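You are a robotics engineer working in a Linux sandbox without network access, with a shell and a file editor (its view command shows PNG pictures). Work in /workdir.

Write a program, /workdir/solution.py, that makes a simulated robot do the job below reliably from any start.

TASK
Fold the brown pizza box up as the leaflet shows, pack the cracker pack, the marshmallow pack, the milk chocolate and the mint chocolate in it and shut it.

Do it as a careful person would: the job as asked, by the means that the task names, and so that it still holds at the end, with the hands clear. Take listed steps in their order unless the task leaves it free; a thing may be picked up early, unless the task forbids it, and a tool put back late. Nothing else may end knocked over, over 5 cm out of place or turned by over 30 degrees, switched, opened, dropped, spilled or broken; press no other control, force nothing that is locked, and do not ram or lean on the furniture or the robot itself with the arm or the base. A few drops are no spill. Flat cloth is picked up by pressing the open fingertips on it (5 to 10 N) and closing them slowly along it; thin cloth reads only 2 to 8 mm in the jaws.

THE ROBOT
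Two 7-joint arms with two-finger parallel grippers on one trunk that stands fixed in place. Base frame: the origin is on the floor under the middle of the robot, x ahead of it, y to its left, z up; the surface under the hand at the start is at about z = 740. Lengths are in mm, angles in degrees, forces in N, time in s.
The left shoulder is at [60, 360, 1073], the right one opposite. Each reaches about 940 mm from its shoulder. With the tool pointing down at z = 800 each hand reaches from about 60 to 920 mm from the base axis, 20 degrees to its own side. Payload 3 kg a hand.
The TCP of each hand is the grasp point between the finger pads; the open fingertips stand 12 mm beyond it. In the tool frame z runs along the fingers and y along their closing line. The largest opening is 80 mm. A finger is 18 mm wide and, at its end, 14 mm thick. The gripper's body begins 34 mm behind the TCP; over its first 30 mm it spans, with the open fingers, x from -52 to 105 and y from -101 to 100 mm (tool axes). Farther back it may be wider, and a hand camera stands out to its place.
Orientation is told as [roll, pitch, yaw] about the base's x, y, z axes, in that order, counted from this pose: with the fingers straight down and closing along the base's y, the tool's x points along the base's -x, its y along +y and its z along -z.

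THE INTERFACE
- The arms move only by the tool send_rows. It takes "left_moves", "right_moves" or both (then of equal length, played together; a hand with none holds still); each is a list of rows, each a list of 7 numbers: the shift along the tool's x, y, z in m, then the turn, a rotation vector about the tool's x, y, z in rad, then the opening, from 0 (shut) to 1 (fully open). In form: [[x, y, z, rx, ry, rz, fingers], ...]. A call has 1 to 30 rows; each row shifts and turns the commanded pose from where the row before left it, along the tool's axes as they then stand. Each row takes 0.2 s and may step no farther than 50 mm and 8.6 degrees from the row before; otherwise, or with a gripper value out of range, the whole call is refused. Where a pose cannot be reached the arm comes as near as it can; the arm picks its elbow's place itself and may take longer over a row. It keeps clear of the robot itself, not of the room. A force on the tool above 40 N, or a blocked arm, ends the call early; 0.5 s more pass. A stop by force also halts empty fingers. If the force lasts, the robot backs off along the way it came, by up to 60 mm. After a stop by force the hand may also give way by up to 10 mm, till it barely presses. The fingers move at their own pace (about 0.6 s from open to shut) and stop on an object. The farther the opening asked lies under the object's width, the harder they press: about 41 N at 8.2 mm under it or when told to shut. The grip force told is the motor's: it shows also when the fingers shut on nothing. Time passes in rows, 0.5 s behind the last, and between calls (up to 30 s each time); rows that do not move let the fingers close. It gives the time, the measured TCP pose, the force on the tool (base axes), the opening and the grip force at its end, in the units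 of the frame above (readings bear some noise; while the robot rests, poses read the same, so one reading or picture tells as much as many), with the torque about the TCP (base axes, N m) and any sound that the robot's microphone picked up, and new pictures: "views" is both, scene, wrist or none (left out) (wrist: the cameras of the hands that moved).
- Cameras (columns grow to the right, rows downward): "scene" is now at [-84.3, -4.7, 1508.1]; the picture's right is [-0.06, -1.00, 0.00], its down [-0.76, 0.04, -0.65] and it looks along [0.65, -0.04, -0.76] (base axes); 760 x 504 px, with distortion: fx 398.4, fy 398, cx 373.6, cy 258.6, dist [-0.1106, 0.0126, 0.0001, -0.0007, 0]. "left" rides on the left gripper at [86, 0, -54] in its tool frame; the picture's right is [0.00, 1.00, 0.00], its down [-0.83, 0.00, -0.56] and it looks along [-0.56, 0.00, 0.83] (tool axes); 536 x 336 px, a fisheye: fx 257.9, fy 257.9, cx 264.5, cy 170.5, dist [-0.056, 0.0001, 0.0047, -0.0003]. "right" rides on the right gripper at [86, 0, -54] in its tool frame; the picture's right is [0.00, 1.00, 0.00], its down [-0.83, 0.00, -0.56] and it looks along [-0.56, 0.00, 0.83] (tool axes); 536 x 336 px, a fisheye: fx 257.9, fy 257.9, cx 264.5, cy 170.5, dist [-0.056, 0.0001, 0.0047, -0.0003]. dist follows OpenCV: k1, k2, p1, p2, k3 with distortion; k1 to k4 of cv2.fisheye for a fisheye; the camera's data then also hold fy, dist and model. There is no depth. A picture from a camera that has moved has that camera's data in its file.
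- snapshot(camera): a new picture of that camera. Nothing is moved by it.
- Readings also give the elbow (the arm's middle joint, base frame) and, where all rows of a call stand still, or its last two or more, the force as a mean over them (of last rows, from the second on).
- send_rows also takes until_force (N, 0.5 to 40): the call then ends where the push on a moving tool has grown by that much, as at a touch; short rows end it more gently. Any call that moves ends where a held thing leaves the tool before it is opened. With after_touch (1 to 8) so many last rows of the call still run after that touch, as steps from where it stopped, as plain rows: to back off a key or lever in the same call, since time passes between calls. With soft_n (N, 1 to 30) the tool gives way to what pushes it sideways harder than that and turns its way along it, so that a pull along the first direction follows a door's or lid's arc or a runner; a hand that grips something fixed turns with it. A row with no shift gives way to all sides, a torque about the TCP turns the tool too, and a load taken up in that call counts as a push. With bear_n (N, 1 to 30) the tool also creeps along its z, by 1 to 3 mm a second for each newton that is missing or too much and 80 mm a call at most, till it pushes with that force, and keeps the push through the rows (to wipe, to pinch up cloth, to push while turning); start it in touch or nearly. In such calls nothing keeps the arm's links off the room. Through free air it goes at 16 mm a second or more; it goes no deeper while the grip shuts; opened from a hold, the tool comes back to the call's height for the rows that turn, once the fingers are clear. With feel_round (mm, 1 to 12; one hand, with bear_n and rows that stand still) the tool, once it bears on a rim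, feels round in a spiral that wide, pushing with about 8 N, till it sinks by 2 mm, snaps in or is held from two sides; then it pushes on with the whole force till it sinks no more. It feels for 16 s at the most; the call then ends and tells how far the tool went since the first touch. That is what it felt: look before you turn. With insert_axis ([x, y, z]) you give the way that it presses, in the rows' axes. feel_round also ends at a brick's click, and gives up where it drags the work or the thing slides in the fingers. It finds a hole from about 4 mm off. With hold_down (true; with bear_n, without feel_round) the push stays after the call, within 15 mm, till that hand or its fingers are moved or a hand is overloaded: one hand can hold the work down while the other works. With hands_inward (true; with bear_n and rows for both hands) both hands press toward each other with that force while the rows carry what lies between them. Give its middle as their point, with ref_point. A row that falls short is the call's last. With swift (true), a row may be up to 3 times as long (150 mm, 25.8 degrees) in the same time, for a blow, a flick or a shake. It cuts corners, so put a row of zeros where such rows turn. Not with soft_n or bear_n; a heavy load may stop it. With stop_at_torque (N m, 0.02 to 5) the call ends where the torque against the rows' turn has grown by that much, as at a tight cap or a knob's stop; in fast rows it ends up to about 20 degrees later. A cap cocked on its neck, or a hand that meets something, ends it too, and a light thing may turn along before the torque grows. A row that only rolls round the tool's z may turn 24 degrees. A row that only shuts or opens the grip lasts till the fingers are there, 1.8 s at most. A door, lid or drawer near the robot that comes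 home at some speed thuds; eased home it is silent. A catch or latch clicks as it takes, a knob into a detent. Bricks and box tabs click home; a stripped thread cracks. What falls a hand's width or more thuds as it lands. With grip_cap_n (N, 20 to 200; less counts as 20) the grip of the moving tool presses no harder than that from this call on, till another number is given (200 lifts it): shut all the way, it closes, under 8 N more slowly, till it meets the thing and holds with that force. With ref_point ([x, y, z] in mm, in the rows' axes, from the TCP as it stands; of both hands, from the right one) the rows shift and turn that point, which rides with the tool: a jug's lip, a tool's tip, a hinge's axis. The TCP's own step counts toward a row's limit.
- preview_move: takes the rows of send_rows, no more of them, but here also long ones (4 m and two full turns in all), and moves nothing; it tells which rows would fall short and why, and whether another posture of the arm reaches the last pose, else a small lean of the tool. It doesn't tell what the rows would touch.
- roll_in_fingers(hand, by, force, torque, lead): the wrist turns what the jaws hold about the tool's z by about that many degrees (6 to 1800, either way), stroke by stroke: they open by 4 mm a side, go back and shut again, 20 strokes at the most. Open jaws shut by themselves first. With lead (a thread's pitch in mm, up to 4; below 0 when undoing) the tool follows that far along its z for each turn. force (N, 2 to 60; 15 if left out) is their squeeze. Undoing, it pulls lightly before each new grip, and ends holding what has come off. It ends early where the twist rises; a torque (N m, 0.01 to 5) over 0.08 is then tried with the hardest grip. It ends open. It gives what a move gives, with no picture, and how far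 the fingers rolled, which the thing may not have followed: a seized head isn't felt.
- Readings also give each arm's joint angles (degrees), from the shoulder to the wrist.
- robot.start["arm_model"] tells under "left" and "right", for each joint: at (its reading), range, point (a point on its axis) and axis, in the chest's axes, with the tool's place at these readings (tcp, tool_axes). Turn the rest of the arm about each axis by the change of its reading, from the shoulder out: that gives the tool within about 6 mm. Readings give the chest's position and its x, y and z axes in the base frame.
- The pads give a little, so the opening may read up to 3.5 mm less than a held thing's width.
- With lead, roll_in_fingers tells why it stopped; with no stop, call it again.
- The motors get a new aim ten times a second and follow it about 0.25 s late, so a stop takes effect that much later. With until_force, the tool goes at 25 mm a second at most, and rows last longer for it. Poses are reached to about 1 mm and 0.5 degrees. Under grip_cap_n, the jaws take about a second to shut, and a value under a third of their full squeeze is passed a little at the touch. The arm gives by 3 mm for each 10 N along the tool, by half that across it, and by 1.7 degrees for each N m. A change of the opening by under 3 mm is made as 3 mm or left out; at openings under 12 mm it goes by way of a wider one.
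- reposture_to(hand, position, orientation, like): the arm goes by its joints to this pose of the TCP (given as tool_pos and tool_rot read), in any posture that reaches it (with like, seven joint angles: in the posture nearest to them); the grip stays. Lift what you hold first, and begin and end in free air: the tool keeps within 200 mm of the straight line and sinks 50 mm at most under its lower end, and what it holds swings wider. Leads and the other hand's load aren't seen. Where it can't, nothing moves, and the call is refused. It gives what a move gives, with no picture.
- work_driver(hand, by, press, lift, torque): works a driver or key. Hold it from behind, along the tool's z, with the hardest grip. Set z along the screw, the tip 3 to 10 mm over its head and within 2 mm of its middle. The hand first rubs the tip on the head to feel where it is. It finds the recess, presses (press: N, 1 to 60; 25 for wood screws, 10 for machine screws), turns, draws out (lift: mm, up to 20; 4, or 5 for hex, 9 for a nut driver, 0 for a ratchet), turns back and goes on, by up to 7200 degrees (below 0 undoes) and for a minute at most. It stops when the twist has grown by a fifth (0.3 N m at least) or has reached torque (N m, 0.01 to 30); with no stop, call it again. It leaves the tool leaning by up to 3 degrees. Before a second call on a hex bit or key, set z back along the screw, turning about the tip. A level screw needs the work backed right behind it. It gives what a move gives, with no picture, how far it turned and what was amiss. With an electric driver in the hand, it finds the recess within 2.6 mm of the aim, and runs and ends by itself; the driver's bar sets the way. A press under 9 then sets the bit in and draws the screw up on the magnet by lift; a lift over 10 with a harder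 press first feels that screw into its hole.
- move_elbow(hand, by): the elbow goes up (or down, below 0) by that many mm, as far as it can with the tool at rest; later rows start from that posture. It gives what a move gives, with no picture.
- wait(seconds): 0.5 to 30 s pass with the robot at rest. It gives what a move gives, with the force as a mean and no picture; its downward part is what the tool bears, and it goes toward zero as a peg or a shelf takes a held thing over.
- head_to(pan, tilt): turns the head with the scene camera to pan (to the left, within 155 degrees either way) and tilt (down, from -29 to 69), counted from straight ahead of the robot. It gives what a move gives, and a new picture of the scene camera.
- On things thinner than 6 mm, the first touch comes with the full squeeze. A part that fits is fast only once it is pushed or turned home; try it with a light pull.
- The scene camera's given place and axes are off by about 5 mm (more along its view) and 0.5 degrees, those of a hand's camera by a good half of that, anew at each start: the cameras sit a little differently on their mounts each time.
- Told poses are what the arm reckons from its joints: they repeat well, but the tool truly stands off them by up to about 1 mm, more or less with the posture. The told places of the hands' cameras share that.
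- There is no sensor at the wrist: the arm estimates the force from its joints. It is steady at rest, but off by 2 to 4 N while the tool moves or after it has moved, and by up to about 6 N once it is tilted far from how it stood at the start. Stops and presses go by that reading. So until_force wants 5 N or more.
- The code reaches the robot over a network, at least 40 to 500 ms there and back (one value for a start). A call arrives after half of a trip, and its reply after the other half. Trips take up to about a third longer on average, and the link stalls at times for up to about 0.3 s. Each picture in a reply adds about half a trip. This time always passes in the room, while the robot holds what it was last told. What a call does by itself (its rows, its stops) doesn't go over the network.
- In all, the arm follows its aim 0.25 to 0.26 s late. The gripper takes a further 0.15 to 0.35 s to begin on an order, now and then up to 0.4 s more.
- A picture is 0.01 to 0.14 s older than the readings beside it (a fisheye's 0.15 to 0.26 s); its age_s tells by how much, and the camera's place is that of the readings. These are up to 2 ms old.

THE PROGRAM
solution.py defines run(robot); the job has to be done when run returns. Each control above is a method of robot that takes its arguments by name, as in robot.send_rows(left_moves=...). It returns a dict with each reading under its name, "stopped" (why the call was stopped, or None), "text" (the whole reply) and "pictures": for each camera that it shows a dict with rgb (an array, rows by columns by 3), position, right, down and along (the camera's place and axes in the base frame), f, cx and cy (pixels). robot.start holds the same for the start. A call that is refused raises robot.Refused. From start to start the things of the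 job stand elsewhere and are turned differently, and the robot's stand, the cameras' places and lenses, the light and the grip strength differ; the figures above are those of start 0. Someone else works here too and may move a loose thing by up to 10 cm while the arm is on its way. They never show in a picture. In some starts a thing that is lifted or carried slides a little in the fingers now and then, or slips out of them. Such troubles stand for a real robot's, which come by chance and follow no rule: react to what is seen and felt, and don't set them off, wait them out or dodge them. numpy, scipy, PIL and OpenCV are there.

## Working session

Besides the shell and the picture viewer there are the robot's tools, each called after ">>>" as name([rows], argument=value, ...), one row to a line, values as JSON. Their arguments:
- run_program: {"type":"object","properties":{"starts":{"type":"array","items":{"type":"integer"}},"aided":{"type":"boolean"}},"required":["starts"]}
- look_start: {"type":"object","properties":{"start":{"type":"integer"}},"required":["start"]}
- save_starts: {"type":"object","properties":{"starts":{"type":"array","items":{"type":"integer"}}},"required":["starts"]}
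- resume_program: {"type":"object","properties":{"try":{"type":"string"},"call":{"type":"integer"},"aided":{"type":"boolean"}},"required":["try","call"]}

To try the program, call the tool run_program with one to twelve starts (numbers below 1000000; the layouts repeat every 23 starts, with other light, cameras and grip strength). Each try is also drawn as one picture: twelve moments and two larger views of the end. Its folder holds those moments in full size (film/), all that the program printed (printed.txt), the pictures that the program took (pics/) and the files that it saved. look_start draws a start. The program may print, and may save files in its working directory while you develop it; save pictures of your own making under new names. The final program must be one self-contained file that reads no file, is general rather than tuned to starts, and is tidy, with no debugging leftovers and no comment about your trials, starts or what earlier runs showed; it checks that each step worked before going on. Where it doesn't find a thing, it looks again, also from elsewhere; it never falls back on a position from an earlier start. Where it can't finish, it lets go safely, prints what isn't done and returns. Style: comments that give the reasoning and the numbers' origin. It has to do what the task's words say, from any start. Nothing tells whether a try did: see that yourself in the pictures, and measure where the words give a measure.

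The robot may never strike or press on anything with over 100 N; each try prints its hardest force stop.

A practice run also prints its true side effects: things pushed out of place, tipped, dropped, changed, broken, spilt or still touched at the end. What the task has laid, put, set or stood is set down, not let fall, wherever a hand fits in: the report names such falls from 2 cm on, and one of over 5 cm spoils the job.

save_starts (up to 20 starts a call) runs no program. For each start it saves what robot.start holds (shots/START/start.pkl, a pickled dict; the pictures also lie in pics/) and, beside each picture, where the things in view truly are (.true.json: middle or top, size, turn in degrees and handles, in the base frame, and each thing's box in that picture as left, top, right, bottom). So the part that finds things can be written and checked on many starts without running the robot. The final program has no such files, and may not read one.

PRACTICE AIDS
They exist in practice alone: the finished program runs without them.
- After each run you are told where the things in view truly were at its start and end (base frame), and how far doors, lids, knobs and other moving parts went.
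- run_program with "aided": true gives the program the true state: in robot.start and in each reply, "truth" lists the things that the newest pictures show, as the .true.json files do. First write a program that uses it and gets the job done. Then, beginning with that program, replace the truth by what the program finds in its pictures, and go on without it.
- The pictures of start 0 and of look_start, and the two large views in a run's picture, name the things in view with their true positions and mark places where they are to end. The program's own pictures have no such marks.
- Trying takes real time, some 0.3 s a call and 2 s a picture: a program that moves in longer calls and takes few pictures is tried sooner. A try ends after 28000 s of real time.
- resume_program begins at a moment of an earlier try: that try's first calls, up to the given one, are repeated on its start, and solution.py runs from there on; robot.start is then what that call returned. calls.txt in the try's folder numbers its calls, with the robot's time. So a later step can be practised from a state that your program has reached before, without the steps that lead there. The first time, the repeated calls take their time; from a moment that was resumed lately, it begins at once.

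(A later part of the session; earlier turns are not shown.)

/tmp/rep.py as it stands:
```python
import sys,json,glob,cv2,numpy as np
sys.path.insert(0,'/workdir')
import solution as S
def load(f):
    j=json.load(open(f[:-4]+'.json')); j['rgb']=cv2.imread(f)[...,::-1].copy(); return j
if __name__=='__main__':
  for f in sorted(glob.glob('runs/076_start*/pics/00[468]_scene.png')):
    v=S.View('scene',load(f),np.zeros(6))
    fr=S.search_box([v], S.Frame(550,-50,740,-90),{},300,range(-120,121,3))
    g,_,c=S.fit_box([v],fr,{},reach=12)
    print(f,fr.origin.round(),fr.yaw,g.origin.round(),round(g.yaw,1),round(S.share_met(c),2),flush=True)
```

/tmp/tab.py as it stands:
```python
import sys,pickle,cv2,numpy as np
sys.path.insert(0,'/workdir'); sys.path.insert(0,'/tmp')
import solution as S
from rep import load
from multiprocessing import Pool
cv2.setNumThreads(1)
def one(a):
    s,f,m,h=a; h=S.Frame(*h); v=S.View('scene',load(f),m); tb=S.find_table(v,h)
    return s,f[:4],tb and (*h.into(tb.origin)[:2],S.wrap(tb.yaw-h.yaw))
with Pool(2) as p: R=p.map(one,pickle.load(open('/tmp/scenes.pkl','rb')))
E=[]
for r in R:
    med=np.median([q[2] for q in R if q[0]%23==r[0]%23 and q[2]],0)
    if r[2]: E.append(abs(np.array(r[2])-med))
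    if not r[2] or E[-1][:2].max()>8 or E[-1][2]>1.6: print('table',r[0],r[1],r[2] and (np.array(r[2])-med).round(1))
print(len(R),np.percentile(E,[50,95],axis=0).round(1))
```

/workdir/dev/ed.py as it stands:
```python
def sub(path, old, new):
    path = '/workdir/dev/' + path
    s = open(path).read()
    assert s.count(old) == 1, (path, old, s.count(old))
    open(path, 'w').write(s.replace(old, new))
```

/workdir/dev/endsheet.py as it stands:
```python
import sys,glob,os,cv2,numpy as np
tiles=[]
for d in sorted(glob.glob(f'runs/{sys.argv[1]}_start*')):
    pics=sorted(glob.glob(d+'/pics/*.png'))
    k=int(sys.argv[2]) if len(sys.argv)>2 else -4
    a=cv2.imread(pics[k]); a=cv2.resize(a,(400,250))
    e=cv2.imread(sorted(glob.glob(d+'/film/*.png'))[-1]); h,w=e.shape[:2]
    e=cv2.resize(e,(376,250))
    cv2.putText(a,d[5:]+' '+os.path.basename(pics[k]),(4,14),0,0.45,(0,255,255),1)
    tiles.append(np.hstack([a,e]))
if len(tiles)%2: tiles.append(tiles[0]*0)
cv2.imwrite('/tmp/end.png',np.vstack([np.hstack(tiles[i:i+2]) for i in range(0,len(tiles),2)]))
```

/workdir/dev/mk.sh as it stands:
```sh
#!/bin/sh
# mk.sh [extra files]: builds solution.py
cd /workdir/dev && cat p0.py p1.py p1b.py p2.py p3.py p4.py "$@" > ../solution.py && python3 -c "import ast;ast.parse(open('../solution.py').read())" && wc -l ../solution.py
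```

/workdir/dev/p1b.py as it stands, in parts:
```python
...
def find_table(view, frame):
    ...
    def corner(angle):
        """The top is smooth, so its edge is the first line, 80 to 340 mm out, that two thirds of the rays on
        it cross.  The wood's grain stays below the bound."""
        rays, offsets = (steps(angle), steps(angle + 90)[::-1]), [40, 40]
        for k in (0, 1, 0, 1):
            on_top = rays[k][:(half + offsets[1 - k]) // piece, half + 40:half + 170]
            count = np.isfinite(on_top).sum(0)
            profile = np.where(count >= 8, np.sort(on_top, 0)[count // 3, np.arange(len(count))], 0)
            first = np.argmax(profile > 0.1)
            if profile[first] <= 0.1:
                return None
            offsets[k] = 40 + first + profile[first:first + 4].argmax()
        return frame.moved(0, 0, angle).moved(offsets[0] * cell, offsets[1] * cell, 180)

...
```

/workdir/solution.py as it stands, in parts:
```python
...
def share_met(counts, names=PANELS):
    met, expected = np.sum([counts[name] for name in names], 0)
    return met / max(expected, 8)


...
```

```bash
cd /workdir; cp dev/p1b_076.py dev/p1b.py; dev/mk.sh; grep -n "find_table\|find_blank" solution.py; grep -n "def survey" -A60 solution.py | head -120
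```

```text
1928 ../solution.py
500:def find_table(view, frame):
1127:    def find_blank(self):
1166:            scene, rough = self.find_blank()
1174:            self.table = next(filter(None, (find_table(view, self.box) for view in [scene] + views)), None)
1162:    def survey(self):
1163-        """Calibrates the cameras on the blank and finds the table's corner and the packs."""
1164-        for _ in range(3):
1165-            self.mounts = {camera: np.zeros(6) for camera in self.mounts}
1166-            scene, rough = self.find_blank()
1167-            views, self.box, share = self.calibrate(rough)
1168-            if share < 0.5 or apart(rough, self.box) > 40:      # hidden, or moved between the pictures
1169-                continue
1170-            self.mounts['scene'][:3] = (self.box.origin - rough.origin) @ scene.told_axes
1171-            scene.remount(self.mounts['scene'])
1172-            self.box, _, _ = fit_box(views + [scene], self.box, {}, mounts=self.mounts)
1173-            self.card = {view.name: card_colour(view, self.box) for view in views + [scene]}
1174-            self.table = next(filter(None, (find_table(view, self.box) for view in [scene] + views)), None)
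1175-            if self.table:
1176-                self.places = plan_places(self.table)
1177-                self.find_packs(PACKS, scene)
1178-                return
1179-        raise Trouble('the blank or the table was not made out')
1180-
1181-    def find_packs(self, names, scene=None):
1182-        """Seeks the packs all over the table: with the scene camera, then from above with the left hand's."""
1183-        missing = list(names)
1184-        for spot in (None, (520, 150), (700, 250), (680, -30)):
1185-            if spot:
1186-                self.fly('left', Pose(vec(*spot, TABLE_Z + 240), turn(Z, -30) @ DOWN, 80), elbow_out=False)
1187-                view = self.view('left')
1188-            elif scene:
1189-                view = scene
1190-            else:
1191-                self.stand_aside(*HANDS)
1192-                view = self.view('scene')
1193-            for name in list(missing):
1194-                found = find_pack(view, self.card[view.name], name, Frame(680, 50, TABLE_Z, 0), 420, 2)
1195-                if found:
1196-                    self.packs[name] = Frame(*found.origin[:2], top_at(found.origin, self.supports()), found.yaw)
1197-                    missing.remove(name)
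1198-            if not missing:
1199-                return
1200-            self.stand_aside('right')
1201-        raise Trouble('not found: ' + ', '.join(missing))
1202-
1203-    def flat_in(self, view, name):
1204-        """The frame of a pack that lies flat near the camera, or None.  One picture does not tell a pack's height,
1205-        so it is taken to lie on whatever is under it."""
1206-        last, supports = self.packs[name], self.supports()
1207-        for level in sorted({TABLE_Z} | {frame.origin[2] + size[2] for frame, size in supports}):
1208-            found = find_pack(view, self.card[view.name], name, Frame(*last.origin[:2], level, last.yaw), 170)
1209-            if found and np.linalg.norm((found.origin - view.eye)[:2]) < 220 and top_at(found.origin, supports) == level:
1210-                return Frame(*found.origin, last.yaw + wrap(found.yaw - last.yaw, 180))
1211-        return None
1212-
1213-    def see_packs(self, hand):
1214-        """Brings up to date the loose packs that lie flat near the hand's camera.  Gives those that it sees."""
1215-        view = self.view(hand)
1216-        loose = [name for name, last in self.packs.items() if name not in self.packed and not last.tilt]
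1217-        seen = {name: found for name in loose if (found := self.flat_in(view, name))}
1218-        self.packs.update(seen)
1219-        return seen
1220-
1221-    def look_round(self, name):
1222-        """Finds a pack that may have fallen askew, from four sides.  If it is not there, seeks it all over the table."""
```

```bash
cd /workdir; sed -n 1120,1162p solution.py; for n in 10 12 14; do sed -i "s/count >= [0-9]*, np.sort/count >= $n, np.sort/" dev/p1b.py; dev/mk.sh >/dev/null; echo "== $n"; timeout 180 python3 /tmp/tab.py; done
```

```text
            self.look()

    # ---- Seeing ----

    def view(self, camera):
        return View(camera, self.robot.snapshot(camera=camera)['pictures'][camera], self.mounts[camera])

    def find_blank(self):
        """Finds the flat blank with the scene camera, turning the head if need be."""
        self.stand_aside(*HANDS)
        for pan, tilt in ((-5, 50), (-25, 55), (15, 45)):
            self.robot.head_to(pan=pan, tilt=tilt)
            scene = self.view('scene')
            frame = search_box([scene], Frame(550, -50, TABLE_Z, -90), {}, 300, range(-120, 121, 3))
            frame, _, counts = fit_box([scene], frame, {}, reach=12)
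            # Till the camera is calibrated, the blank may meet just a third of the marks.  The hands' cameras check it.
            if share_met(counts) > 0.25:
                return scene, frame
        raise Trouble('the blank is nowhere to be seen')

    def calibrate(self, frame):
        """The cameras sit up to 11 mm off their told places.  Two views from each hand, turned 120 degrees against
        each other, tell these errors apart from the blank's place."""
        x, y, _ = frame.out((0, 40, 0))
        views = []
        for ahead, yaw in ((-80, 30), (60, 150)):
            poses = {hand: Pose(vec(min(x, 560) + ahead, y - 170 * k, TABLE_Z + 190), turn(Z, k * yaw) @ DOWN, 80)
                     for hand, k in SIDE.items()}
            if views:
                self.arms.move({hand: [pose] for hand, pose in poses.items()})
            else:
                for hand, pose in poses.items():
                    self.fly(hand, pose)
            self.arms.wait(0.5)
            views += [self.view(hand) for hand in HANDS]
        frame = search_box(views, frame, {}, 120, range(-30, 31, 2))
        mounts = {hand: np.zeros(6) for hand in HANDS}
        for reach in (12, 7):
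            frame, _, counts = fit_box(views, frame, {}, mounts=mounts, reach=reach)
        self.mounts.update(mounts)
        return views, frame, share_met(counts)

    def survey(self):
== 10
table 38 shot [8.5 0.  1. ]
table 406 shot [8.5 0.  1. ]
table 448 shot [-63.8  83.5   0. ]
table 498 shot [8.5 0.  1. ]
235 [[0.  0.  0. ]
 [3.9 5.7 1. ]]
== 12
table 38 shot [8.5 0.  1. ]
table 406 shot [8.5 0.  1. ]
table 498 shot [8.5 0.  1. ]
235 [[0.  0.  0. ]
 [3.8 5.  1. ]]
== 14
table 38 shot [8.5 0.  1. ]
table 406 shot [8.5 0.  1. ]
table 498 shot [8.5 0.  1. ]
235 [[0.  0.1 0. ]
 [3.9 5.7 1. ]]
```

```bash
cd /workdir; sed -i "s/count >= [0-9]*, np.sort/count >= 13, np.sort/" dev/p1b.py; cd dev; python3 - <<'E'
from ed import sub
import glob
for f in ['p3.py','p4.py','p2.py']:
    if 'a third of the marks' in open(f).read():
        sub(f,"may meet just a third of the marks.  The hands' cameras check it.\n            if share_met(counts) > 0.25:","may meet just a quarter of the marks.  The hands' cameras check it.\n            if share_met(counts) > 0.2:")
sub('p1b.py',"""two thirds of the rays on
        it cross.  The wood's grain stays below the bound.\"\"\"""","""two thirds of the rays on
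        it cross.  The wood's grain stays below the bound.  A line needs 13 rays: a hand or the leaflet spans fewer.\"\"\"""")
E
cd ..; dev/mk.sh; timeout 300 python3 /tmp/tab.py; awk 'length>125' solution.py | wc -l; awk '{print length}' solution.py | sort -n | tail -1; python3 dev/endsheet.py 076 -4
```

```text
1928 ../solution.py
table 38 shot [8.5 0.  1. ]
table 406 shot [8.5 0.  1. ]
table 498 shot [8.5 0.  1. ]
235 [[0.  0.  0. ]
 [3.8 5.  1. ]]
7
133
```

View /tmp/end.png

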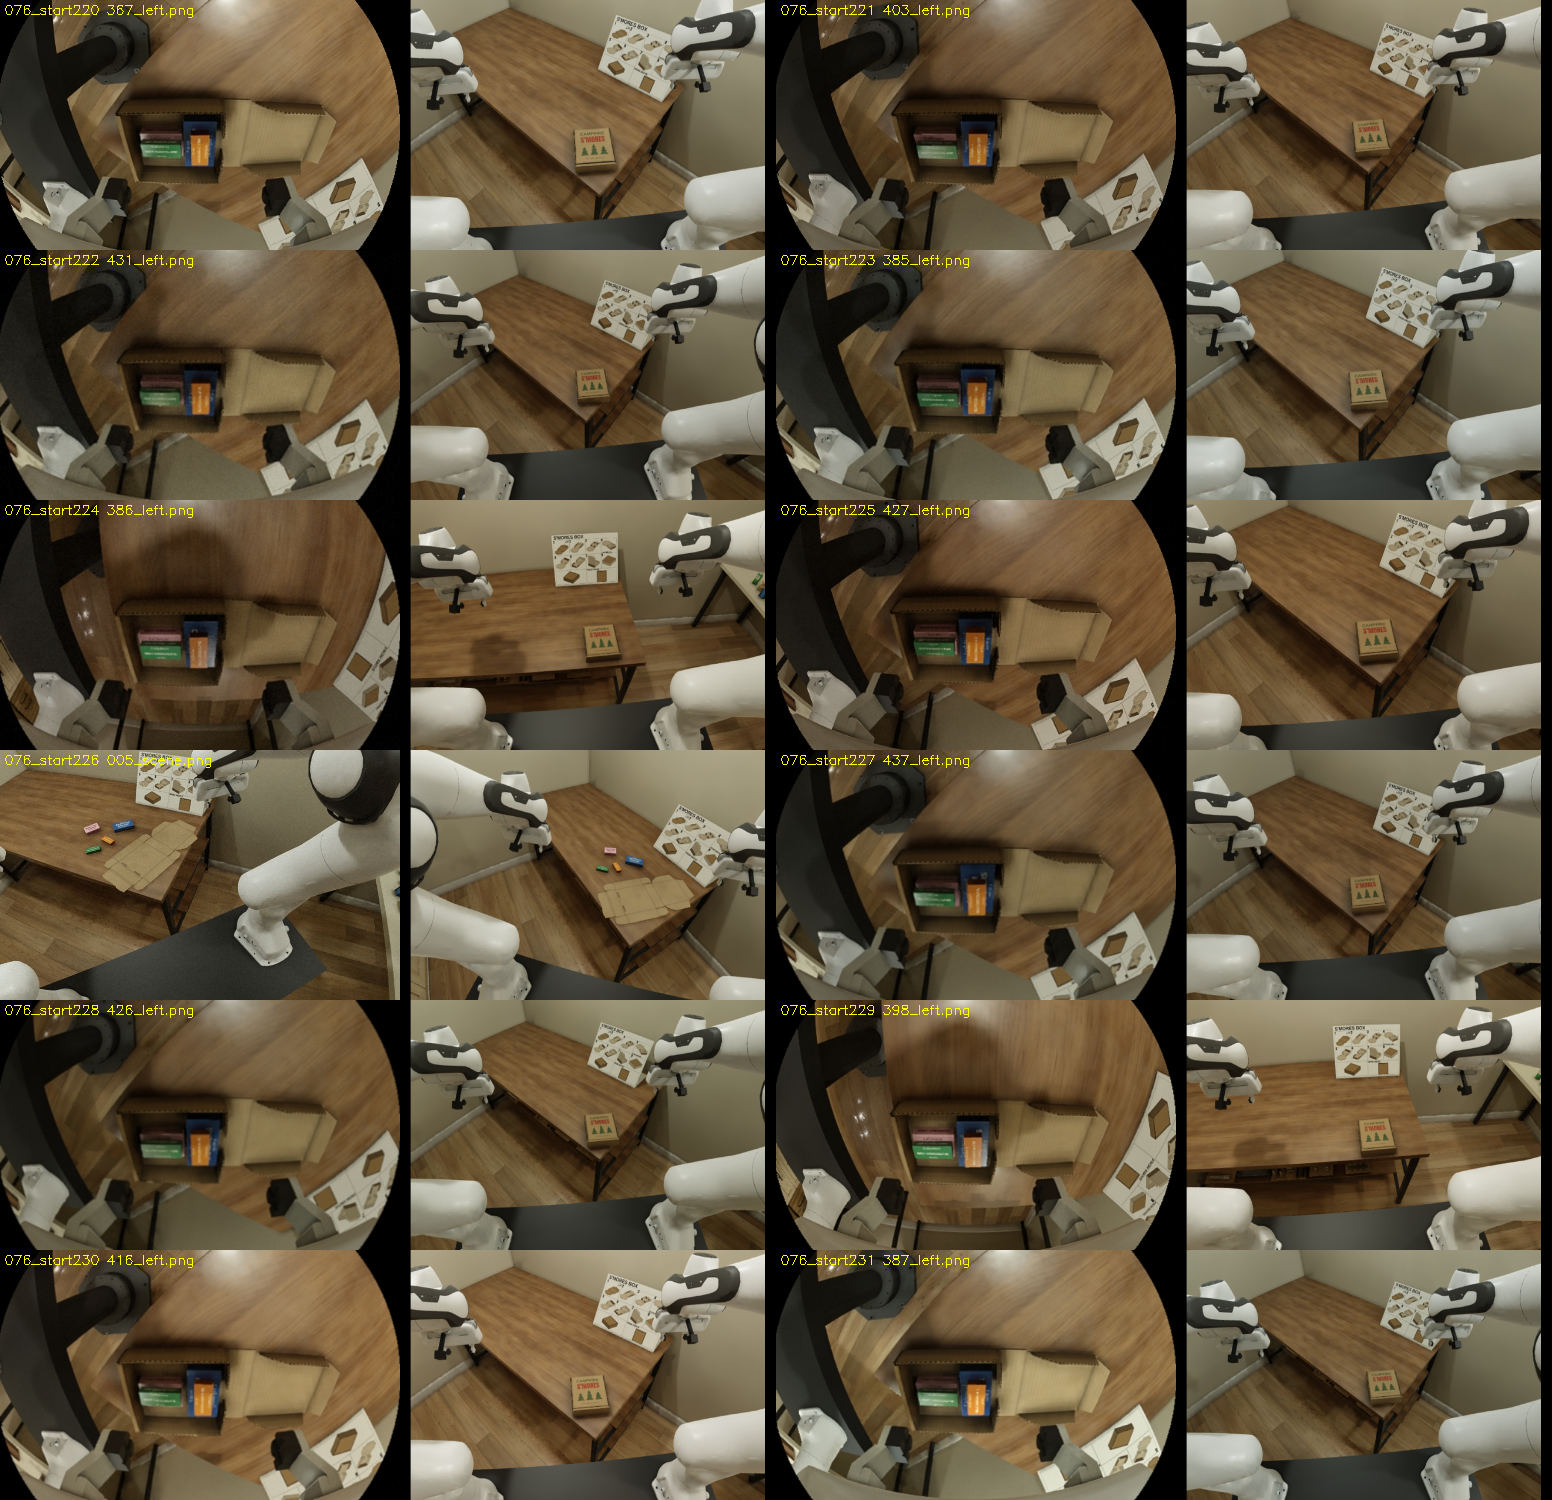

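```bash
cd /workdir; cp solution.py dev/final_077.py; python3 -c "import solution"
```

```text
(no output)
```

>>> run_program(starts=[232,233,234,235,236,237,238,239,240,241,242,243])

```text
start 232: the program ran to its end; ended at 870 s after 454 calls; force stops 0; side effects: none; picture: runs/082_start232/film.png
truly, at the start (base frame, mm): brown pizza box middle [535.0, -146.0, 741.0], turned -136.0 degrees; cracker pack middle [783.0, -79.0, 751.0], turned -4.0 degrees; brown pizza box inside top [536.0, -147.0, 743.0], turned -136.0 degrees; marshmallow pack middle [698.0, 6.0, 752.0], turned 29.0 degrees; milk chocolate middle [615.0, 118.0, 748.0], turned -40.0 degrees; mint chocolate middle [672.0, 251.0, 748.0], turned -32.0 degrees; brown pizza box right back ear middle [536.0, -295.0, 741.0], turned to 0.0 degrees (shut 90.0, open 0.0); brown pizza box right side middle [461.0, -218.0, 741.0], turned to 0.0 degrees (shut 90.0, open 0.0); brown pizza box back wall middle [610.0, -223.0, 741.0], turned to -0.0 degrees (shut 90.0, open 0.0); brown pizza box right lid wing middle [617.0, -364.0, 741.0], turned to 0.0 degrees (shut 90.0, open 0.0); brown pizza box right front ear middle [384.0, -138.0, 741.0], turned to -0.0 degrees (shut 90.0, open 0.0); brown pizza box lid middle [682.0, -297.0, 741.0], turned to 0.0 degrees (shut 90.0, open 0.0); brown pizza box front wall middle [459.0, -68.0, 741.0], turned to -0.0 degrees (shut 90.0, open 0.0); brown pizza box left front ear middle [532.0, 5.0, 741.0], turned to -0.0 degrees (shut 90.0, open 0.0); brown pizza box wall top middle [440.0, -48.0, 741.0], turned to -0.0 degrees (shut 90.0, open 0.0); brown pizza box left back ear middle [684.0, -151.0, 741.0], turned to 0.0 degrees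 (shut 90.0, open 0.0)
truly, at the end (base frame, mm): brown pizza box inside top [441.0, -75.0, 743.0], turned -89.0 degrees; brown pizza box right side middle [441.0, -154.0, 766.0], turned to 89.4 degrees (shut 90.0, open 0.0); brown pizza box right lid wing middle [445.0, -150.0, 769.0], turned to 88.2 degrees (shut 90.0, open 0.0); brown pizza box lid middle [446.0, -75.0, 788.0], turned to 93.9 degrees (shut 90.0, open 0.0); brown pizza box wall top middle [358.0, -77.0, 790.0], turned to 86.9 degrees (shut 90.0, open 0.0); brown pizza box back wall middle [524.0, -73.0, 766.0], turned to 87.5 degrees (shut 90.0, open 0.0); brown pizza box lid flap middle [366.0, -77.0, 766.0], turned to 85.8 degrees (shut 90.0, open 0.0); brown pizza box inner wall middle [362.0, -77.0, 766.0], turned to 92.2 degrees (shut 90.0, open 0.0); brown pizza box front wall middle [355.0, -77.0, 766.0], turned to 89.4 degrees (shut 90.0, open 0.0)
truly, parts that move: brown pizza box right back ear turns from 90 (shut) to 0 (open) degrees: 0 at the start, -9.7 to 147.8 on the way, 89.5 at the end; brown pizza box right side turns from 90 (shut) to 0 (open) degrees: 0 at the start, 0 to 140.7 on the way, 89.4 at the end; brown pizza box back wall turns from 90 (shut) to 0 (open) degrees: -0 at the start, -1.1 to 90.5 on the way, 87.5 at the end; brown pizza box right lid wing turns from 90 (shut) to 0 (open) degrees: 0 at the start, 0 to 154 on the way, 88.2 at the end; brown pizza box right front ear turns from 90 (shut) to 0 (open) degrees: -0 at the start, -9.4 to 147.8 on the way, 89.6 at the end; brown pizza box lid turns from 90 (shut) to 0 (open) degrees: 0 at the start, -1.2 to 93.9 on the way, 93.9 at the end; brown pizza box front wall turns from 90 (shut) to 0 (open) degrees: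 -0 at the start, -0 to 91 on the way, 89.4 at the end; brown pizza box left front ear turns from 90 (shut) to 0 (open) degrees: -0 at the start, -7.7 to 147.7 on the way, 89.6 at the end
The cracker pack slipped out.
The cracker pack slipped out.
The box is folded, packed and shut.

start 233: the program ran to its end; ended at 838 s after 420 calls; force stops 0; side effects: none; picture: runs/082_start233/film.png
truly, at the start (base frame, mm): brown pizza box middle [552.0, -157.0, 741.0], turned -140.0 degrees; cracker pack middle [835.0, -68.0, 751.0], turned 160.0 degrees; brown pizza box inside top [553.0, -158.0, 743.0], turned -140.0 degrees; marshmallow pack middle [775.0, 40.0, 752.0], turned -31.0 degrees; milk chocolate middle [759.0, 160.0, 748.0], turned 83.0 degrees; mint chocolate middle [669.0, 110.0, 748.0], turned -146.0 degrees; brown pizza box right back ear middle [542.0, -306.0, 741.0], turned to 0.0 degrees (shut 90.0, open 0.0); brown pizza box right side middle [473.0, -223.0, 741.0], turned to 0.0 degrees (shut 90.0, open 0.0); brown pizza box back wall middle [621.0, -240.0, 741.0], turned to -0.0 degrees (shut 90.0, open 0.0); brown pizza box right lid wing middle [617.0, -381.0, 741.0], turned to 0.0 degrees (shut 90.0, open 0.0); brown pizza box lid middle [687.0, -320.0, 741.0], turned to 0.0 degrees (shut 90.0, open 0.0); brown pizza box right front ear middle [403.0, -138.0, 741.0], turned to -0.0 degrees (shut 90.0, open 0.0); brown pizza box left back ear middle [700.0, -174.0, 741.0], turned to 0.0 degrees (shut 90.0, open 0.0); brown pizza box front wall middle [483.0, -73.0, 741.0], turned to -0.0 degrees (shut 90.0, open 0.0); brown pizza box left side middle [632.0, -91.0, 741.0], turned to 0.0 degrees (shut 90.0, open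 0.0); brown pizza box left front ear middle [562.0, -7.0, 741.0], turned to -0.0 degrees (shut 90.0, open 0.0)
truly, at the end (base frame, mm): brown pizza box inside top [466.0, -115.0, 743.0], turned -90.0 degrees; brown pizza box right side middle [465.0, -194.0, 766.0], turned to 89.5 degrees (shut 90.0, open 0.0); brown pizza box right lid wing middle [469.0, -190.0, 769.0], turned to 88.3 degrees (shut 90.0, open 0.0); brown pizza box lid middle [471.0, -115.0, 787.0], turned to 94.1 degrees (shut 90.0, open 0.0); brown pizza box wall top middle [383.0, -116.0, 790.0], turned to 87.2 degrees (shut 90.0, open 0.0); brown pizza box lid flap middle [392.0, -116.0, 766.0], turned to 85.6 degrees (shut 90.0, open 0.0); brown pizza box inner wall middle [387.0, -116.0, 766.0], turned to 91.9 degrees (shut 90.0, open 0.0); brown pizza box back wall middle [549.0, -114.0, 766.0], turned to 87.5 degrees (shut 90.0, open 0.0); brown pizza box front wall middle [380.0, -116.0, 766.0], turned to 89.4 degrees (shut 90.0, open 0.0)
truly, parts that move: brown pizza box right back ear turns from 90 (shut) to 0 (open) degrees: 0 at the start, -6.5 to 147.9 on the way, 89.6 at the end; brown pizza box right side turns from 90 (shut) to 0 (open) degrees: 0 at the start, 0 to 138.9 on the way, 89.5 at the end; brown pizza box back wall turns from 90 (shut) to 0 (open) degrees: -0 at the start, -1.1 to 90.5 on the way, 87.5 at the end; brown pizza box right lid wing turns from 90 (shut) to 0 (open) degrees: 0 at the start, 0 to 154.2 on the way, 88.3 at the end; brown pizza box lid turns from 90 (shut) to 0 (open) degrees: 0 at the start, -1.1 to 94.1 on the way, 94.1 at the end; brown pizza box right front ear turns from 90 (shut) to 0 (open) degrees: -0 at the start, -6.3 to 148.4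 on the way, 89.6 at the end; brown pizza box left back ear turns from 90 (shut) to 0 (open) degrees: 0 at the start, -6.4 to 148.3 on the way, 89.6 at the end; brown pizza box front wall turns from 90 (shut) to 0 (open) degrees: -0 at the start, -0 to 91.2 on the way, 89.4 at the end
The cracker pack slipped out.
The box is folded, packed and shut.

start 234: the program ran to its end; ended at 778 s after 403 calls; force stops 0; side effects: none; picture: runs/082_start234/film.png
truly, at the start (base frame, mm): brown pizza box middle [614.0, -22.0, 741.0], turned -149.0 degrees; cracker pack middle [879.0, 95.0, 751.0], turned 36.0 degrees; brown pizza box inside top [615.0, -23.0, 743.0], turned -149.0 degrees; marshmallow pack middle [831.0, 203.0, 752.0], turned -106.0 degrees; milk chocolate middle [864.0, -88.0, 748.0], turned 52.0 degrees; mint chocolate middle [667.0, 194.0, 748.0], turned -8.0 degrees; brown pizza box right lid wing middle [643.0, -254.0, 741.0], turned to 0.0 degrees (shut 90.0, open 0.0); brown pizza box right back ear middle [580.0, -167.0, 741.0], turned to 0.0 degrees (shut 90.0, open 0.0); brown pizza box left front ear middle [646.0, 125.0, 741.0], turned to -0.0 degrees (shut 90.0, open 0.0); brown pizza box inner wall middle [531.0, 118.0, 741.0], turned to 0.0 degrees (shut 90.0, open 0.0); brown pizza box lid middle [721.0, -204.0, 741.0], turned to -0.0 degrees (shut 90.0, open 0.0); brown pizza box wall top middle [545.0, 95.0, 741.0], turned to -0.0 degrees (shut 90.0, open 0.0); brown pizza box back wall middle [669.0, -115.0, 741.0], turned to -0.0 degrees (shut 90.0, open 0.0); brown pizza box front wall middle [559.0, 71.0, 741.0], turned to -0.0 degrees (shut 90.0, open 0.0); brown pizza box lid flap middle [771.0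, -288.0, 741.0], turned to 0.0 degrees (shut 90.0, open 0.0); brown pizza box right side middle [525.0, -74.0, 741.0], turned to 0.0 degrees (shut 90.0, open 0.0)
truly, at the end (base frame, mm): brown pizza box inside top [504.0, 0.0, 743.0], turned -109.0 degrees; brown pizza box right lid wing middle [482.0, -72.0, 770.0], turned to 87.8 degrees (shut 90.0, open 0.0); brown pizza box right side middle [477.0, -74.0, 766.0], turned to 89.9 degrees (shut 90.0, open 0.0); brown pizza box left side middle [527.0, 76.0, 766.0], turned to 90.0 degrees (shut 90.0, open 0.0); brown pizza box left lid wing middle [530.0, 71.0, 770.0], turned to 87.8 degrees (shut 90.0, open 0.0)
truly, parts that move: brown pizza box right lid wing turns from 90 (shut) to 0 (open) degrees: 0 at the start, 0 to 153.8 on the way, 87.8 at the end; brown pizza box right back ear turns from 90 (shut) to 0 (open) degrees: 0 at the start, -8.3 to 148.1 on the way, 89.4 at the end; brown pizza box left front ear turns from 90 (shut) to 0 (open) degrees: -0 at the start, -6.7 to 148.3 on the way, 89.6 at the end; brown pizza box inner wall turns from 90 (shut) to 0 (open) degrees: 0 at the start, -0.1 to 101.6 on the way, 91.2 at the end; brown pizza box lid turns from 90 (shut) to 0 (open) degrees: -0 at the start, -1 to 93.3 on the way, 93.3 at the end; brown pizza box wall top turns from 90 (shut) to 0 (open) degrees: -0 at the start, -0 to 98.7 on the way, 88 at the end; brown pizza box back wall turns from 90 (shut) to 0 (open) degrees: -0 at the start, -1.2 to 88.7 on the way, 87.4 at the end; brown pizza box front wall turns from 90 (shut) to 0 (open) degrees: -0 at the start, -0 to 91.1 on the way, 89.4 at the end
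The box is folded, packed and shut.

start 235: the program ran to its end; ended at 877 s after 397 calls; force stops 0; side effects: none; picture: runs/082_start235/film.png
truly, at the start (base frame, mm): brown pizza box middle [541.0, -104.0, 741.0], turned -148.0 degrees; cracker pack middle [870.0, -77.0, 751.0], turned 175.0 degrees; brown pizza box inside top [542.0, -106.0, 743.0], turned -148.0 degrees; marshmallow pack middle [750.0, 28.0, 752.0], turned 122.0 degrees; milk chocolate middle [648.0, 97.0, 748.0], turned 11.0 degrees; mint chocolate middle [717.0, 220.0, 748.0], turned -72.0 degrees; brown pizza box right back ear middle [510.0, -250.0, 741.0], turned to 0.0 degrees (shut 90.0, open 0.0); brown pizza box right side middle [453.0, -159.0, 741.0], turned to -0.0 degrees (shut 90.0, open 0.0); brown pizza box back wall middle [598.0, -196.0, 741.0], turned to -0.0 degrees (shut 90.0, open 0.0); brown pizza box right lid wing middle [575.0, -336.0, 741.0], turned to 0.0 degrees (shut 90.0, open 0.0); brown pizza box lid middle [652.0, -284.0, 741.0], turned to 0.0 degrees (shut 90.0, open 0.0); brown pizza box right front ear middle [395.0, -65.0, 741.0], turned to -0.0 degrees (shut 90.0, open 0.0); brown pizza box left back ear middle [685.0, -142.0, 741.0], turned to 0.0 degrees (shut 90.0, open 0.0); brown pizza box front wall middle [484.0, -12.0, 741.0], turned to -0.0 degrees (shut 90.0, open 0.0); brown pizza box left side middle [628.0, -50.0, 741.0], turned to -0.0 degrees (shut 90.0, open 0.0); brown pizza box wall top middle [469.0, 11.0, 741.0], turned to -0.0 degrees (shut 90.0, open 0.0)
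truly, at the end (base frame, mm): brown pizza box inside top [440.0, -71.0, 743.0], turned -89.0 degrees; brown pizza box right lid wing middle [444.0, -146.0, 770.0], turned to 89.6 degrees (shut 90.0, open 0.0); brown pizza box right side middle [439.0, -150.0, 766.0], turned to 89.3 degrees (shut 90.0, open 0.0); brown pizza box lid middle [446.0, -71.0, 788.0], turned to 93.4 degrees (shut 90.0, open 0.0); brown pizza box wall top middle [358.0, -72.0, 790.0], turned to 86.7 degrees (shut 90.0, open 0.0); brown pizza box back wall middle [524.0, -70.0, 766.0], turned to 87.4 degrees (shut 90.0, open 0.0); brown pizza box lid flap middle [366.0, -72.0, 768.0], turned to 86.2 degrees (shut 90.0, open 0.0); brown pizza box inner wall middle [361.0, -72.0, 766.0], turned to 92.4 degrees (shut 90.0, open 0.0); brown pizza box front wall middle [354.0, -72.0, 766.0], turned to 89.4 degrees (shut 90.0, open 0.0)
truly, parts that move: brown pizza box right back ear turns from 90 (shut) to 0 (open) degrees: 0 at the start, -9.3 to 148.4 on the way, 89.5 at the end; brown pizza box right side turns from 90 (shut) to 0 (open) degrees: -0 at the start, -0 to 140.6 on the way, 89.3 at the end; brown pizza box back wall turns from 90 (shut) to 0 (open) degrees: -0 at the start, -1.1 to 90.5 on the way, 87.4 at the end; brown pizza box right lid wing turns from 90 (shut) to 0 (open) degrees: 0 at the start, 0 to 156 on the way, 89.6 at the end; brown pizza box lid turns from 90 (shut) to 0 (open) degrees: 0 at the start, -1.1 to 93.4 on the way, 93.4 at the end; brown pizza box right front ear turns from 90 (shut) to 0 (open) degrees: -0 at the start, -9.1 to 148.2 on the way, 89.6 at the end; brown pizza box left back ear turns from 90 (shut) to 0 (open) degrees: 0 at the start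, -7.8 to 147.8 on the way, 89.5 at the end; brown pizza box front wall turns from 90 (shut) to 0 (open) degrees: -0 at the start, -0 to 91.2 on the way, 89.4 at the end
The box is folded, packed and shut.

start 236: the program ran to its end; ended at 734 s after 376 calls; force stops 0; side effects: none; picture: runs/082_start236/film.png
truly, at the start (base frame, mm): brown pizza box middle [432.0, -208.0, 741.0], turned -96.0 degrees; cracker pack middle [654.0, 169.0, 751.0], turned -7.0 degrees; brown pizza box inside top [434.0, -208.0, 743.0], turned -96.0 degrees; marshmallow pack middle [488.0, 40.0, 752.0], turned 106.0 degrees; milk chocolate middle [623.0, 72.0, 748.0], turned 53.0 degrees; mint chocolate middle [622.0, -9.0, 748.0], turned -4.0 degrees; brown pizza box right lid wing middle [636.0, -323.0, 741.0], turned to 0.0 degrees (shut 90.0, open 0.0); brown pizza box lid middle [642.0, -230.0, 741.0], turned to 0.0 degrees (shut 90.0, open 0.0); brown pizza box right back ear middle [528.0, -321.0, 741.0], turned to 0.0 degrees (shut 90.0, open 0.0); brown pizza box back wall middle [540.0, -219.0, 741.0], turned to -0.0 degrees (shut 90.0, open 0.0); brown pizza box lid flap middle [740.0, -240.0, 741.0], turned to 0.0 degrees (shut 90.0, open 0.0); brown pizza box left lid wing middle [655.0, -137.0, 741.0], turned to 0.0 degrees (shut 90.0, open 0.0); brown pizza box right side middle [421.0, -311.0, 741.0], turned to 0.0 degrees (shut 90.0, open 0.0); brown pizza box left back ear middle [550.0, -117.0, 741.0], turned to 0.0 degrees (shut 90.0, open 0.0); brown pizza box left side middle [443.0, -105.0, 741.0], turned to 0.0 degrees (shut 90.0, open 0.0); brown pizza box right front ear middle [312.0, -299.0, 741.0], turned to -0.0 degrees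 (shut 90.0, open 0.0)
truly, at the end (base frame, mm): brown pizza box inside top [427.0, -56.0, 743.0], turned -90.0 degrees; brown pizza box right lid wing middle [430.0, -132.0, 769.0], turned to 87.7 degrees (shut 90.0, open 0.0); brown pizza box right side middle [426.0, -136.0, 766.0], turned to 89.4 degrees (shut 90.0, open 0.0); brown pizza box lid middle [433.0, -56.0, 788.0], turned to 93.7 degrees (shut 90.0, open 0.0); brown pizza box back wall middle [511.0, -56.0, 766.0], turned to 87.4 degrees (shut 90.0, open 0.0); brown pizza box wall top middle [345.0, -57.0, 790.0], turned to 88.5 degrees (shut 90.0, open 0.0)
truly, parts that move: brown pizza box right lid wing turns from 90 (shut) to 0 (open) degrees: 0 at the start, 0 to 152.7 on the way, 87.7 at the end; brown pizza box lid turns from 90 (shut) to 0 (open) degrees: 0 at the start, -1.1 to 93.7 on the way, 93.7 at the end; brown pizza box right back ear turns from 90 (shut) to 0 (open) degrees: 0 at the start, -7.6 to 148.7 on the way, 89.5 at the end; brown pizza box back wall turns from 90 (shut) to 0 (open) degrees: -0 at the start, -1.1 to 90.5 on the way, 87.4 at the end; brown pizza box lid flap turns from 90 (shut) to 0 (open) degrees: 0 at the start, 0 to 98.4 on the way, 85.9 at the end; brown pizza box left lid wing turns from 90 (shut) to 0 (open) degrees: 0 at the start, 0 to 154.7 on the way, 88.2 at the end; brown pizza box right side turns from 90 (shut) to 0 (open) degrees: 0 at the start, 0 to 139.7 on the way, 89.4 at the end; brown pizza box left back ear turns from 90 (shut) to 0 (open) degrees: 0 at the start, -8.6 to 148 on the way, 89.5 at the end
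The box is folded, packed and shut.

start 237: the program ran to its end; ended at 840 s after 421 calls; force stops 0; side effects: none; picture: runs/082_start237/film.png
truly, at the start (base frame, mm): brown pizza box middle [477.0, -105.0, 741.0], turned -115.0 degrees; cracker pack middle [626.0, 87.0, 751.0], turned 32.0 degrees; brown pizza box inside top [478.0, -106.0, 743.0], turned -115.0 degrees; marshmallow pack middle [813.0, -53.0, 752.0], turned -144.0 degrees; milk chocolate middle [682.0, 214.0, 748.0], turned 166.0 degrees; mint chocolate middle [564.0, 139.0, 748.0], turned -133.0 degrees; brown pizza box right side middle [432.0, -198.0, 741.0], turned to 0.0 degrees (shut 90.0, open 0.0); brown pizza box right back ear middle [530.0, -244.0, 741.0], turned to 0.0 degrees (shut 90.0, open 0.0); brown pizza box back wall middle [574.0, -152.0, 741.0], turned to -0.0 degrees (shut 90.0, open 0.0); brown pizza box left side middle [521.0, -12.0, 741.0], turned to 0.0 degrees (shut 90.0, open 0.0); brown pizza box left front ear middle [422.0, 35.0, 741.0], turned to -0.0 degrees (shut 90.0, open 0.0); brown pizza box right lid wing middle [630.0, -281.0, 741.0], turned to 0.0 degrees (shut 90.0, open 0.0); brown pizza box right front ear middle [333.0, -151.0, 741.0], turned to -0.0 degrees (shut 90.0, open 0.0); brown pizza box lid middle [668.0, -196.0, 741.0], turned to 0.0 degrees (shut 90.0, open 0.0); brown pizza box front wall middle [379.0, -58.0, 741.0], turned to -0.0 degrees (shut 90.0, open 0.0); brown pizza box left back ear middle [618.0, -58.0, 741.0], turned to 0.0 degrees (shut 90.0, open 0.0)
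truly, at the end (base frame, mm): brown pizza box middle [442.0, -80.0, 741.0], turned -89.0 degrees; brown pizza box inside top [444.0, -80.0, 743.0], turned -89.0 degrees; brown pizza box right lid wing middle [448.0, -155.0, 769.0], turned to 87.7 degrees (shut 90.0, open 0.0); brown pizza box right side middle [443.0, -159.0, 766.0], turned to 89.4 degrees (shut 90.0, open 0.0); brown pizza box lid middle [449.0, -80.0, 788.0], turned to 93.7 degrees (shut 90.0, open 0.0); brown pizza box wall top middle [361.0, -81.0, 790.0], turned to 87.5 degrees (shut 90.0, open 0.0); brown pizza box back wall middle [527.0, -79.0, 766.0], turned to 87.5 degrees (shut 90.0, open 0.0); brown pizza box lid flap middle [370.0, -81.0, 767.0], turned to 86.0 degrees (shut 90.0, open 0.0); brown pizza box inner wall middle [365.0, -81.0, 766.0], turned to 91.7 degrees (shut 90.0, open 0.0); brown pizza box front wall middle [358.0, -81.0, 766.0], turned to 89.4 degrees (shut 90.0, open 0.0)
truly, parts that move: brown pizza box right side turns from 90 (shut) to 0 (open) degrees: 0 at the start, 0 to 140.6 on the way, 89.4 at the end; brown pizza box right back ear turns from 90 (shut) to 0 (open) degrees: 0 at the start, -9.3 to 148.2 on the way, 89.5 at the end; brown pizza box back wall turns from 90 (shut) to 0 (open) degrees: -0 at the start, -1.2 to 90.5 on the way, 87.5 at the end; brown pizza box left side turns from 90 (shut) to 0 (open) degrees: 0 at the start, 0 to 139.6 on the way, 89.4 at the end; brown pizza box left front ear turns from 90 (shut) to 0 (open) degrees: -0 at the start, -6.9 to 148.2 on the way, 89.6 at the end; brown pizza box right lid wing turns from 90 (shut) to 0 (open) degrees: 0 at the start, 0 to 156.9 on the way, 87.7 at the end; brown pizza box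 right front ear turns from 90 (shut) to 0 (open) degrees: -0 at the start, -9.1 to 148.1 on the way, 89.6 at the end; brown pizza box lid turns from 90 (shut) to 0 (open) degrees: 0 at the start, -1.2 to 93.7 on the way, 93.7 at the end
The box is folded, packed and shut.

start 238: the program ran to its end; ended at 730 s after 379 calls; force stops 2, the hardest at 40 N; side effects: none; picture: runs/082_start238/film.png
truly, at the start (base frame, mm): brown pizza box middle [574.0, -74.0, 741.0], turned -132.0 degrees; cracker pack middle [624.0, 204.0, 751.0], turned -176.0 degrees; brown pizza box inside top [575.0, -75.0, 743.0], turned -132.0 degrees; marshmallow pack middle [767.0, 38.0, 752.0], turned 145.0 degrees; milk chocolate middle [710.0, 141.0, 748.0], turned -150.0 degrees; mint chocolate middle [826.0, 150.0, 748.0], turned 108.0 degrees; brown pizza box right side middle [505.0, -151.0, 741.0], turned to 0.0 degrees (shut 90.0, open 0.0); brown pizza box right front ear middle [423.0, -78.0, 741.0], turned to -0.0 degrees (shut 90.0, open 0.0); brown pizza box right back ear middle [586.0, -222.0, 741.0], turned to 0.0 degrees (shut 90.0, open 0.0); brown pizza box front wall middle [493.0, -2.0, 741.0], turned to -0.0 degrees (shut 90.0, open 0.0); brown pizza box back wall middle [655.0, -146.0, 741.0], turned to -0.0 degrees (shut 90.0, open 0.0); brown pizza box wall top middle [472.0, 16.0, 741.0], turned to -0.0 degrees (shut 90.0, open 0.0); brown pizza box inner wall middle [452.0, 34.0, 741.0], turned to 0.0 degrees (shut 90.0, open 0.0); brown pizza box left side middle [642.0, 3.0, 741.0], turned to 0.0 degrees (shut 90.0, open 0.0); brown pizza box left front ear middle [560.0, 76.0, 741.0], turned to -0.0 degrees (shut 90.0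, open 0.0); brown pizza box right lid wing middle [673.0, -286.0, 741.0], turned to 0.0 degrees (shut 90.0, open 0.0)
truly, at the end (base frame, mm): brown pizza box inside top [464.0, -98.0, 743.0], turned -89.0 degrees; brown pizza box right side middle [463.0, -177.0, 766.0], turned to 89.5 degrees (shut 90.0, open 0.0); brown pizza box right lid wing middle [468.0, -173.0, 769.0], turned to 87.9 degrees (shut 90.0, open 0.0); brown pizza box lid middle [469.0, -98.0, 787.0], turned to 94.0 degrees (shut 90.0, open 0.0); brown pizza box wall top middle [381.0, -99.0, 790.0], turned to 85.4 degrees (shut 90.0, open 0.0); brown pizza box lid flap middle [389.0, -99.0, 766.0], turned to 85.7 degrees (shut 90.0, open 0.0); brown pizza box inner wall middle [385.0, -99.0, 766.0], turned to 93.7 degrees (shut 90.0, open 0.0); brown pizza box back wall middle [547.0, -96.0, 766.0], turned to 87.5 degrees (shut 90.0, open 0.0); brown pizza box front wall middle [378.0, -99.0, 766.0], turned to 89.4 degrees (shut 90.0, open 0.0)
truly, parts that move: brown pizza box right side turns from 90 (shut) to 0 (open) degrees: 0 at the start, 0 to 139.9 on the way, 89.5 at the end; brown pizza box right front ear turns from 90 (shut) to 0 (open) degrees: -0 at the start, -7.7 to 147.9 on the way, 89.6 at the end; brown pizza box right back ear turns from 90 (shut) to 0 (open) degrees: 0 at the start, -7.9 to 147.9 on the way, 89.6 at the end; brown pizza box front wall turns from 90 (shut) to 0 (open) degrees: -0 at the start, -0 to 91.2 on the way, 89.4 at the end; brown pizza box back wall turns from 90 (shut) to 0 (open) degrees: -0 at the start, -1.1 to 90.5 on the way, 87.5 at the end; brown pizza box wall top turns from 90 (shut) to 0 (open) degrees: -0 at the start, -0 to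 98.1 on the way, 85.4 at the end; brown pizza box inner wall turns from 90 (shut) to 0 (open) degrees: 0 at the start, 0 to 109.8 on the way, 93.7 at the end; brown pizza box left side turns from 90 (shut) to 0 (open) degrees: 0 at the start, 0 to 140 on the way, 89.5 at the end
The box is folded, packed and shut.

start 239: the program ran to its end; ended at 955 s after 418 calls; force stops 0; side effects: none; picture: runs/082_start239/film.png
truly, at the start (base frame, mm): brown pizza box middle [547.0, -148.0, 741.0], turned -144.0 degrees; cracker pack middle [915.0, -170.0, 751.0], turned -159.0 degrees; brown pizza box inside top [548.0, -149.0, 743.0], turned -144.0 degrees; marshmallow pack middle [836.0, -78.0, 752.0], turned -6.0 degrees; milk chocolate middle [663.0, -14.0, 748.0], turned -29.0 degrees; mint chocolate middle [708.0, 114.0, 748.0], turned -8.0 degrees; brown pizza box right lid wing middle [596.0, -376.0, 741.0], turned to 0.0 degrees (shut 90.0, open 0.0); brown pizza box lid middle [669.0, -320.0, 741.0], turned to 0.0 degrees (shut 90.0, open 0.0); brown pizza box right back ear middle [525.0, -295.0, 741.0], turned to 0.0 degrees (shut 90.0, open 0.0); brown pizza box back wall middle [610.0, -236.0, 741.0], turned to -0.0 degrees (shut 90.0, open 0.0); brown pizza box lid flap middle [727.0, -400.0, 741.0], turned to 0.0 degrees (shut 90.0, open 0.0); brown pizza box left lid wing middle [747.0, -268.0, 741.0], turned to 0.0 degrees (shut 90.0, open 0.0); brown pizza box left back ear middle [693.0, -176.0, 741.0], turned to 0.0 degrees (shut 90.0, open 0.0); brown pizza box right side middle [463.0, -208.0, 741.0], turned to 0.0 degrees (shut 90.0, open 0.0); brown pizza box left front ear middle [567.0, 1.0, 741.0], turned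 to -0.0 degrees (shut 90.0, open 0.0); brown pizza box inner wall middle [452.0, -16.0, 741.0], turned to -0.0 degrees (shut 90.0, open 0.0)
truly, at the end (base frame, mm): brown pizza box inside top [481.0, -172.0, 743.0], turned -89.0 degrees; brown pizza box right lid wing middle [485.0, -247.0, 769.0], turned to 88.1 degrees (shut 90.0, open 0.0); brown pizza box right side middle [481.0, -251.0, 766.0], turned to 89.4 degrees (shut 90.0, open 0.0); brown pizza box lid middle [487.0, -172.0, 788.0], turned to 93.9 degrees (shut 90.0, open 0.0); brown pizza box wall top middle [399.0, -173.0, 790.0], turned to 87.0 degrees (shut 90.0, open 0.0); brown pizza box lid flap middle [407.0, -173.0, 766.0], turned to 85.8 degrees (shut 90.0, open 0.0); brown pizza box inner wall middle [402.0, -173.0, 766.0], turned to 92.1 degrees (shut 90.0, open 0.0); brown pizza box front wall middle [395.0, -173.0, 766.0], turned to 89.4 degrees (shut 90.0, open 0.0); brown pizza box back wall middle [565.0, -171.0, 766.0], turned to 87.4 degrees (shut 90.0, open 0.0); brown pizza box left lid wing middle [483.0, -97.0, 769.0], turned to 88.2 degrees (shut 90.0, open 0.0); brown pizza box left side middle [478.0, -93.0, 766.0], turned to 89.4 degrees (shut 90.0, open 0.0)
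truly, parts that move: brown pizza box right lid wing turns from 90 (shut) to 0 (open) degrees: 0 at the start, 0 to 152.3 on the way, 88.1 at the end; brown pizza box lid turns from 90 (shut) to 0 (open) degrees: 0 at the start, -1 to 93.9 on the way, 93.9 at the end; brown pizza box right back ear turns from 90 (shut) to 0 (open) degrees: 0 at the start, -11.3 to 148 on the way, 89.5 at the end; brown pizza box back wall turns from 90 (shut) to 0 (open) degrees: -0 at the start, -1.1 to 90.5 on the way, 87.4 at the end; brown pizza box lid flap turns from 90 (shut) to 0 (open) degrees: 0 at the start, 0 to 96.5 on the way, 85.8 at the end; brown pizza box left lid wing turns from 90 (shut) to 0 (open) degrees: 0 at the start, 0 to 153 on the way, 88.2 at the end; brown pizza box left back ear turns from 90 (shut) to 0 (open) degrees: 0 at the start, -8.5 to 148.1 on the way, 89.5 at the end; brown pizza box right side turns from 90 (shut) to 0 (open) degrees: 0 at the start, 0 to 141.5 on the way, 89.4 at the end
The box is folded, packed and shut.

start 240: the program ran to its end; ended at 1089 s after 491 calls; force stops 1, the hardest at 46 N; side effects: none; picture: runs/082_start240/film.png
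truly, at the start (base frame, mm): brown pizza box middle [507.0, -164.0, 741.0], turned -113.0 degrees; cracker pack middle [822.0, 70.0, 751.0], turned 51.0 degrees; brown pizza box inside top [508.0, -164.0, 743.0], turned -113.0 degrees; marshmallow pack middle [701.0, 135.0, 752.0], turned -178.0 degrees; milk chocolate middle [547.0, 24.0, 748.0], turned -66.0 degrees; mint chocolate middle [528.0, 121.0, 748.0], turned -133.0 degrees; brown pizza box right back ear middle [566.0, -300.0, 741.0], turned to 0.0 degrees (shut 90.0, open 0.0); brown pizza box right side middle [467.0, -259.0, 741.0], turned to 0.0 degrees (shut 90.0, open 0.0); brown pizza box back wall middle [607.0, -206.0, 741.0], turned to -0.0 degrees (shut 90.0, open 0.0); brown pizza box right lid wing middle [668.0, -333.0, 741.0], turned to 0.0 degrees (shut 90.0, open 0.0); brown pizza box lid middle [702.0, -246.0, 741.0], turned to 0.0 degrees (shut 90.0, open 0.0); brown pizza box right front ear middle [366.0, -216.0, 741.0], turned to -0.0 degrees (shut 90.0, open 0.0); brown pizza box left back ear middle [646.0, -111.0, 741.0], turned to 0.0 degrees (shut 90.0, open 0.0); brown pizza box front wall middle [407.0, -122.0, 741.0], turned to -0.0 degrees (shut 90.0, open 0.0); brown pizza box left side middle [547.0, -69.0, 741.0], turned to -0.0 degrees (shut 90.0, open 0.0); brown pizza box wall top middle [382.0, -111.0, 741.0], turned to -0.0 degrees (shut 90.0, open 0.0)
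truly, at the end (base frame, mm): brown pizza box inside top [448.0, -122.0, 743.0], turned -89.0 degrees; brown pizza box right lid wing middle [452.0, -197.0, 770.0], turned to 88.4 degrees (shut 90.0, open 0.0); brown pizza box right side middle [448.0, -202.0, 766.0], turned to 89.4 degrees (shut 90.0, open 0.0); brown pizza box lid middle [454.0, -122.0, 788.0], turned to 93.5 degrees (shut 90.0, open 0.0); brown pizza box wall top middle [365.0, -124.0, 790.0], turned to 85.2 degrees (shut 90.0, open 0.0); brown pizza box back wall middle [532.0, -121.0, 766.0], turned to 87.4 degrees (shut 90.0, open 0.0); brown pizza box lid flap middle [374.0, -124.0, 767.0], turned to 86.1 degrees (shut 90.0, open 0.0); brown pizza box inner wall middle [369.0, -124.0, 766.0], turned to 93.9 degrees (shut 90.0, open 0.0); brown pizza box front wall middle [362.0, -124.0, 766.0], turned to 89.4 degrees (shut 90.0, open 0.0); brown pizza box left lid wing middle [449.0, -47.0, 770.0], turned to 88.3 degrees (shut 90.0, open 0.0)
truly, parts that move: brown pizza box right back ear turns from 90 (shut) to 0 (open) degrees: 0 at the start, -6.7 to 148.5 on the way, 89.5 at the end; brown pizza box right side turns from 90 (shut) to 0 (open) degrees: 0 at the start, 0 to 139 on the way, 89.4 at the end; brown pizza box back wall turns from 90 (shut) to 0 (open) degrees: -0 at the start, -1.1 to 90.5 on the way, 87.4 at the end; brown pizza box right lid wing turns from 90 (shut) to 0 (open) degrees: 0 at the start, 0 to 153.3 on the way, 88.4 at the end; brown pizza box lid turns from 90 (shut) to 0 (open) degrees: 0 at the start, -1.1 to 93.5 on the way, 93.5 at the end; brown pizza box right front ear turns from 90 (shut) to 0 (open) degrees: -0 at the start, -6.5 to 147.6 on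 the way, 89.6 at the end; brown pizza box left back ear turns from 90 (shut) to 0 (open) degrees: 0 at the start, -8.4 to 147.7 on the way, 89.5 at the end; brown pizza box front wall turns from 90 (shut) to 0 (open) degrees: -0 at the start, -0 to 91.1 on the way, 89.4 at the end
The cracker pack slipped out.
The milk chocolate slipped out.
The milk chocolate slipped out.
The box is folded, packed and shut.

start 241: the program ran to its end; ended at 890 s after 431 calls; force stops 1, the hardest at 40 N; side effects: none; picture: runs/082_start241/film.png
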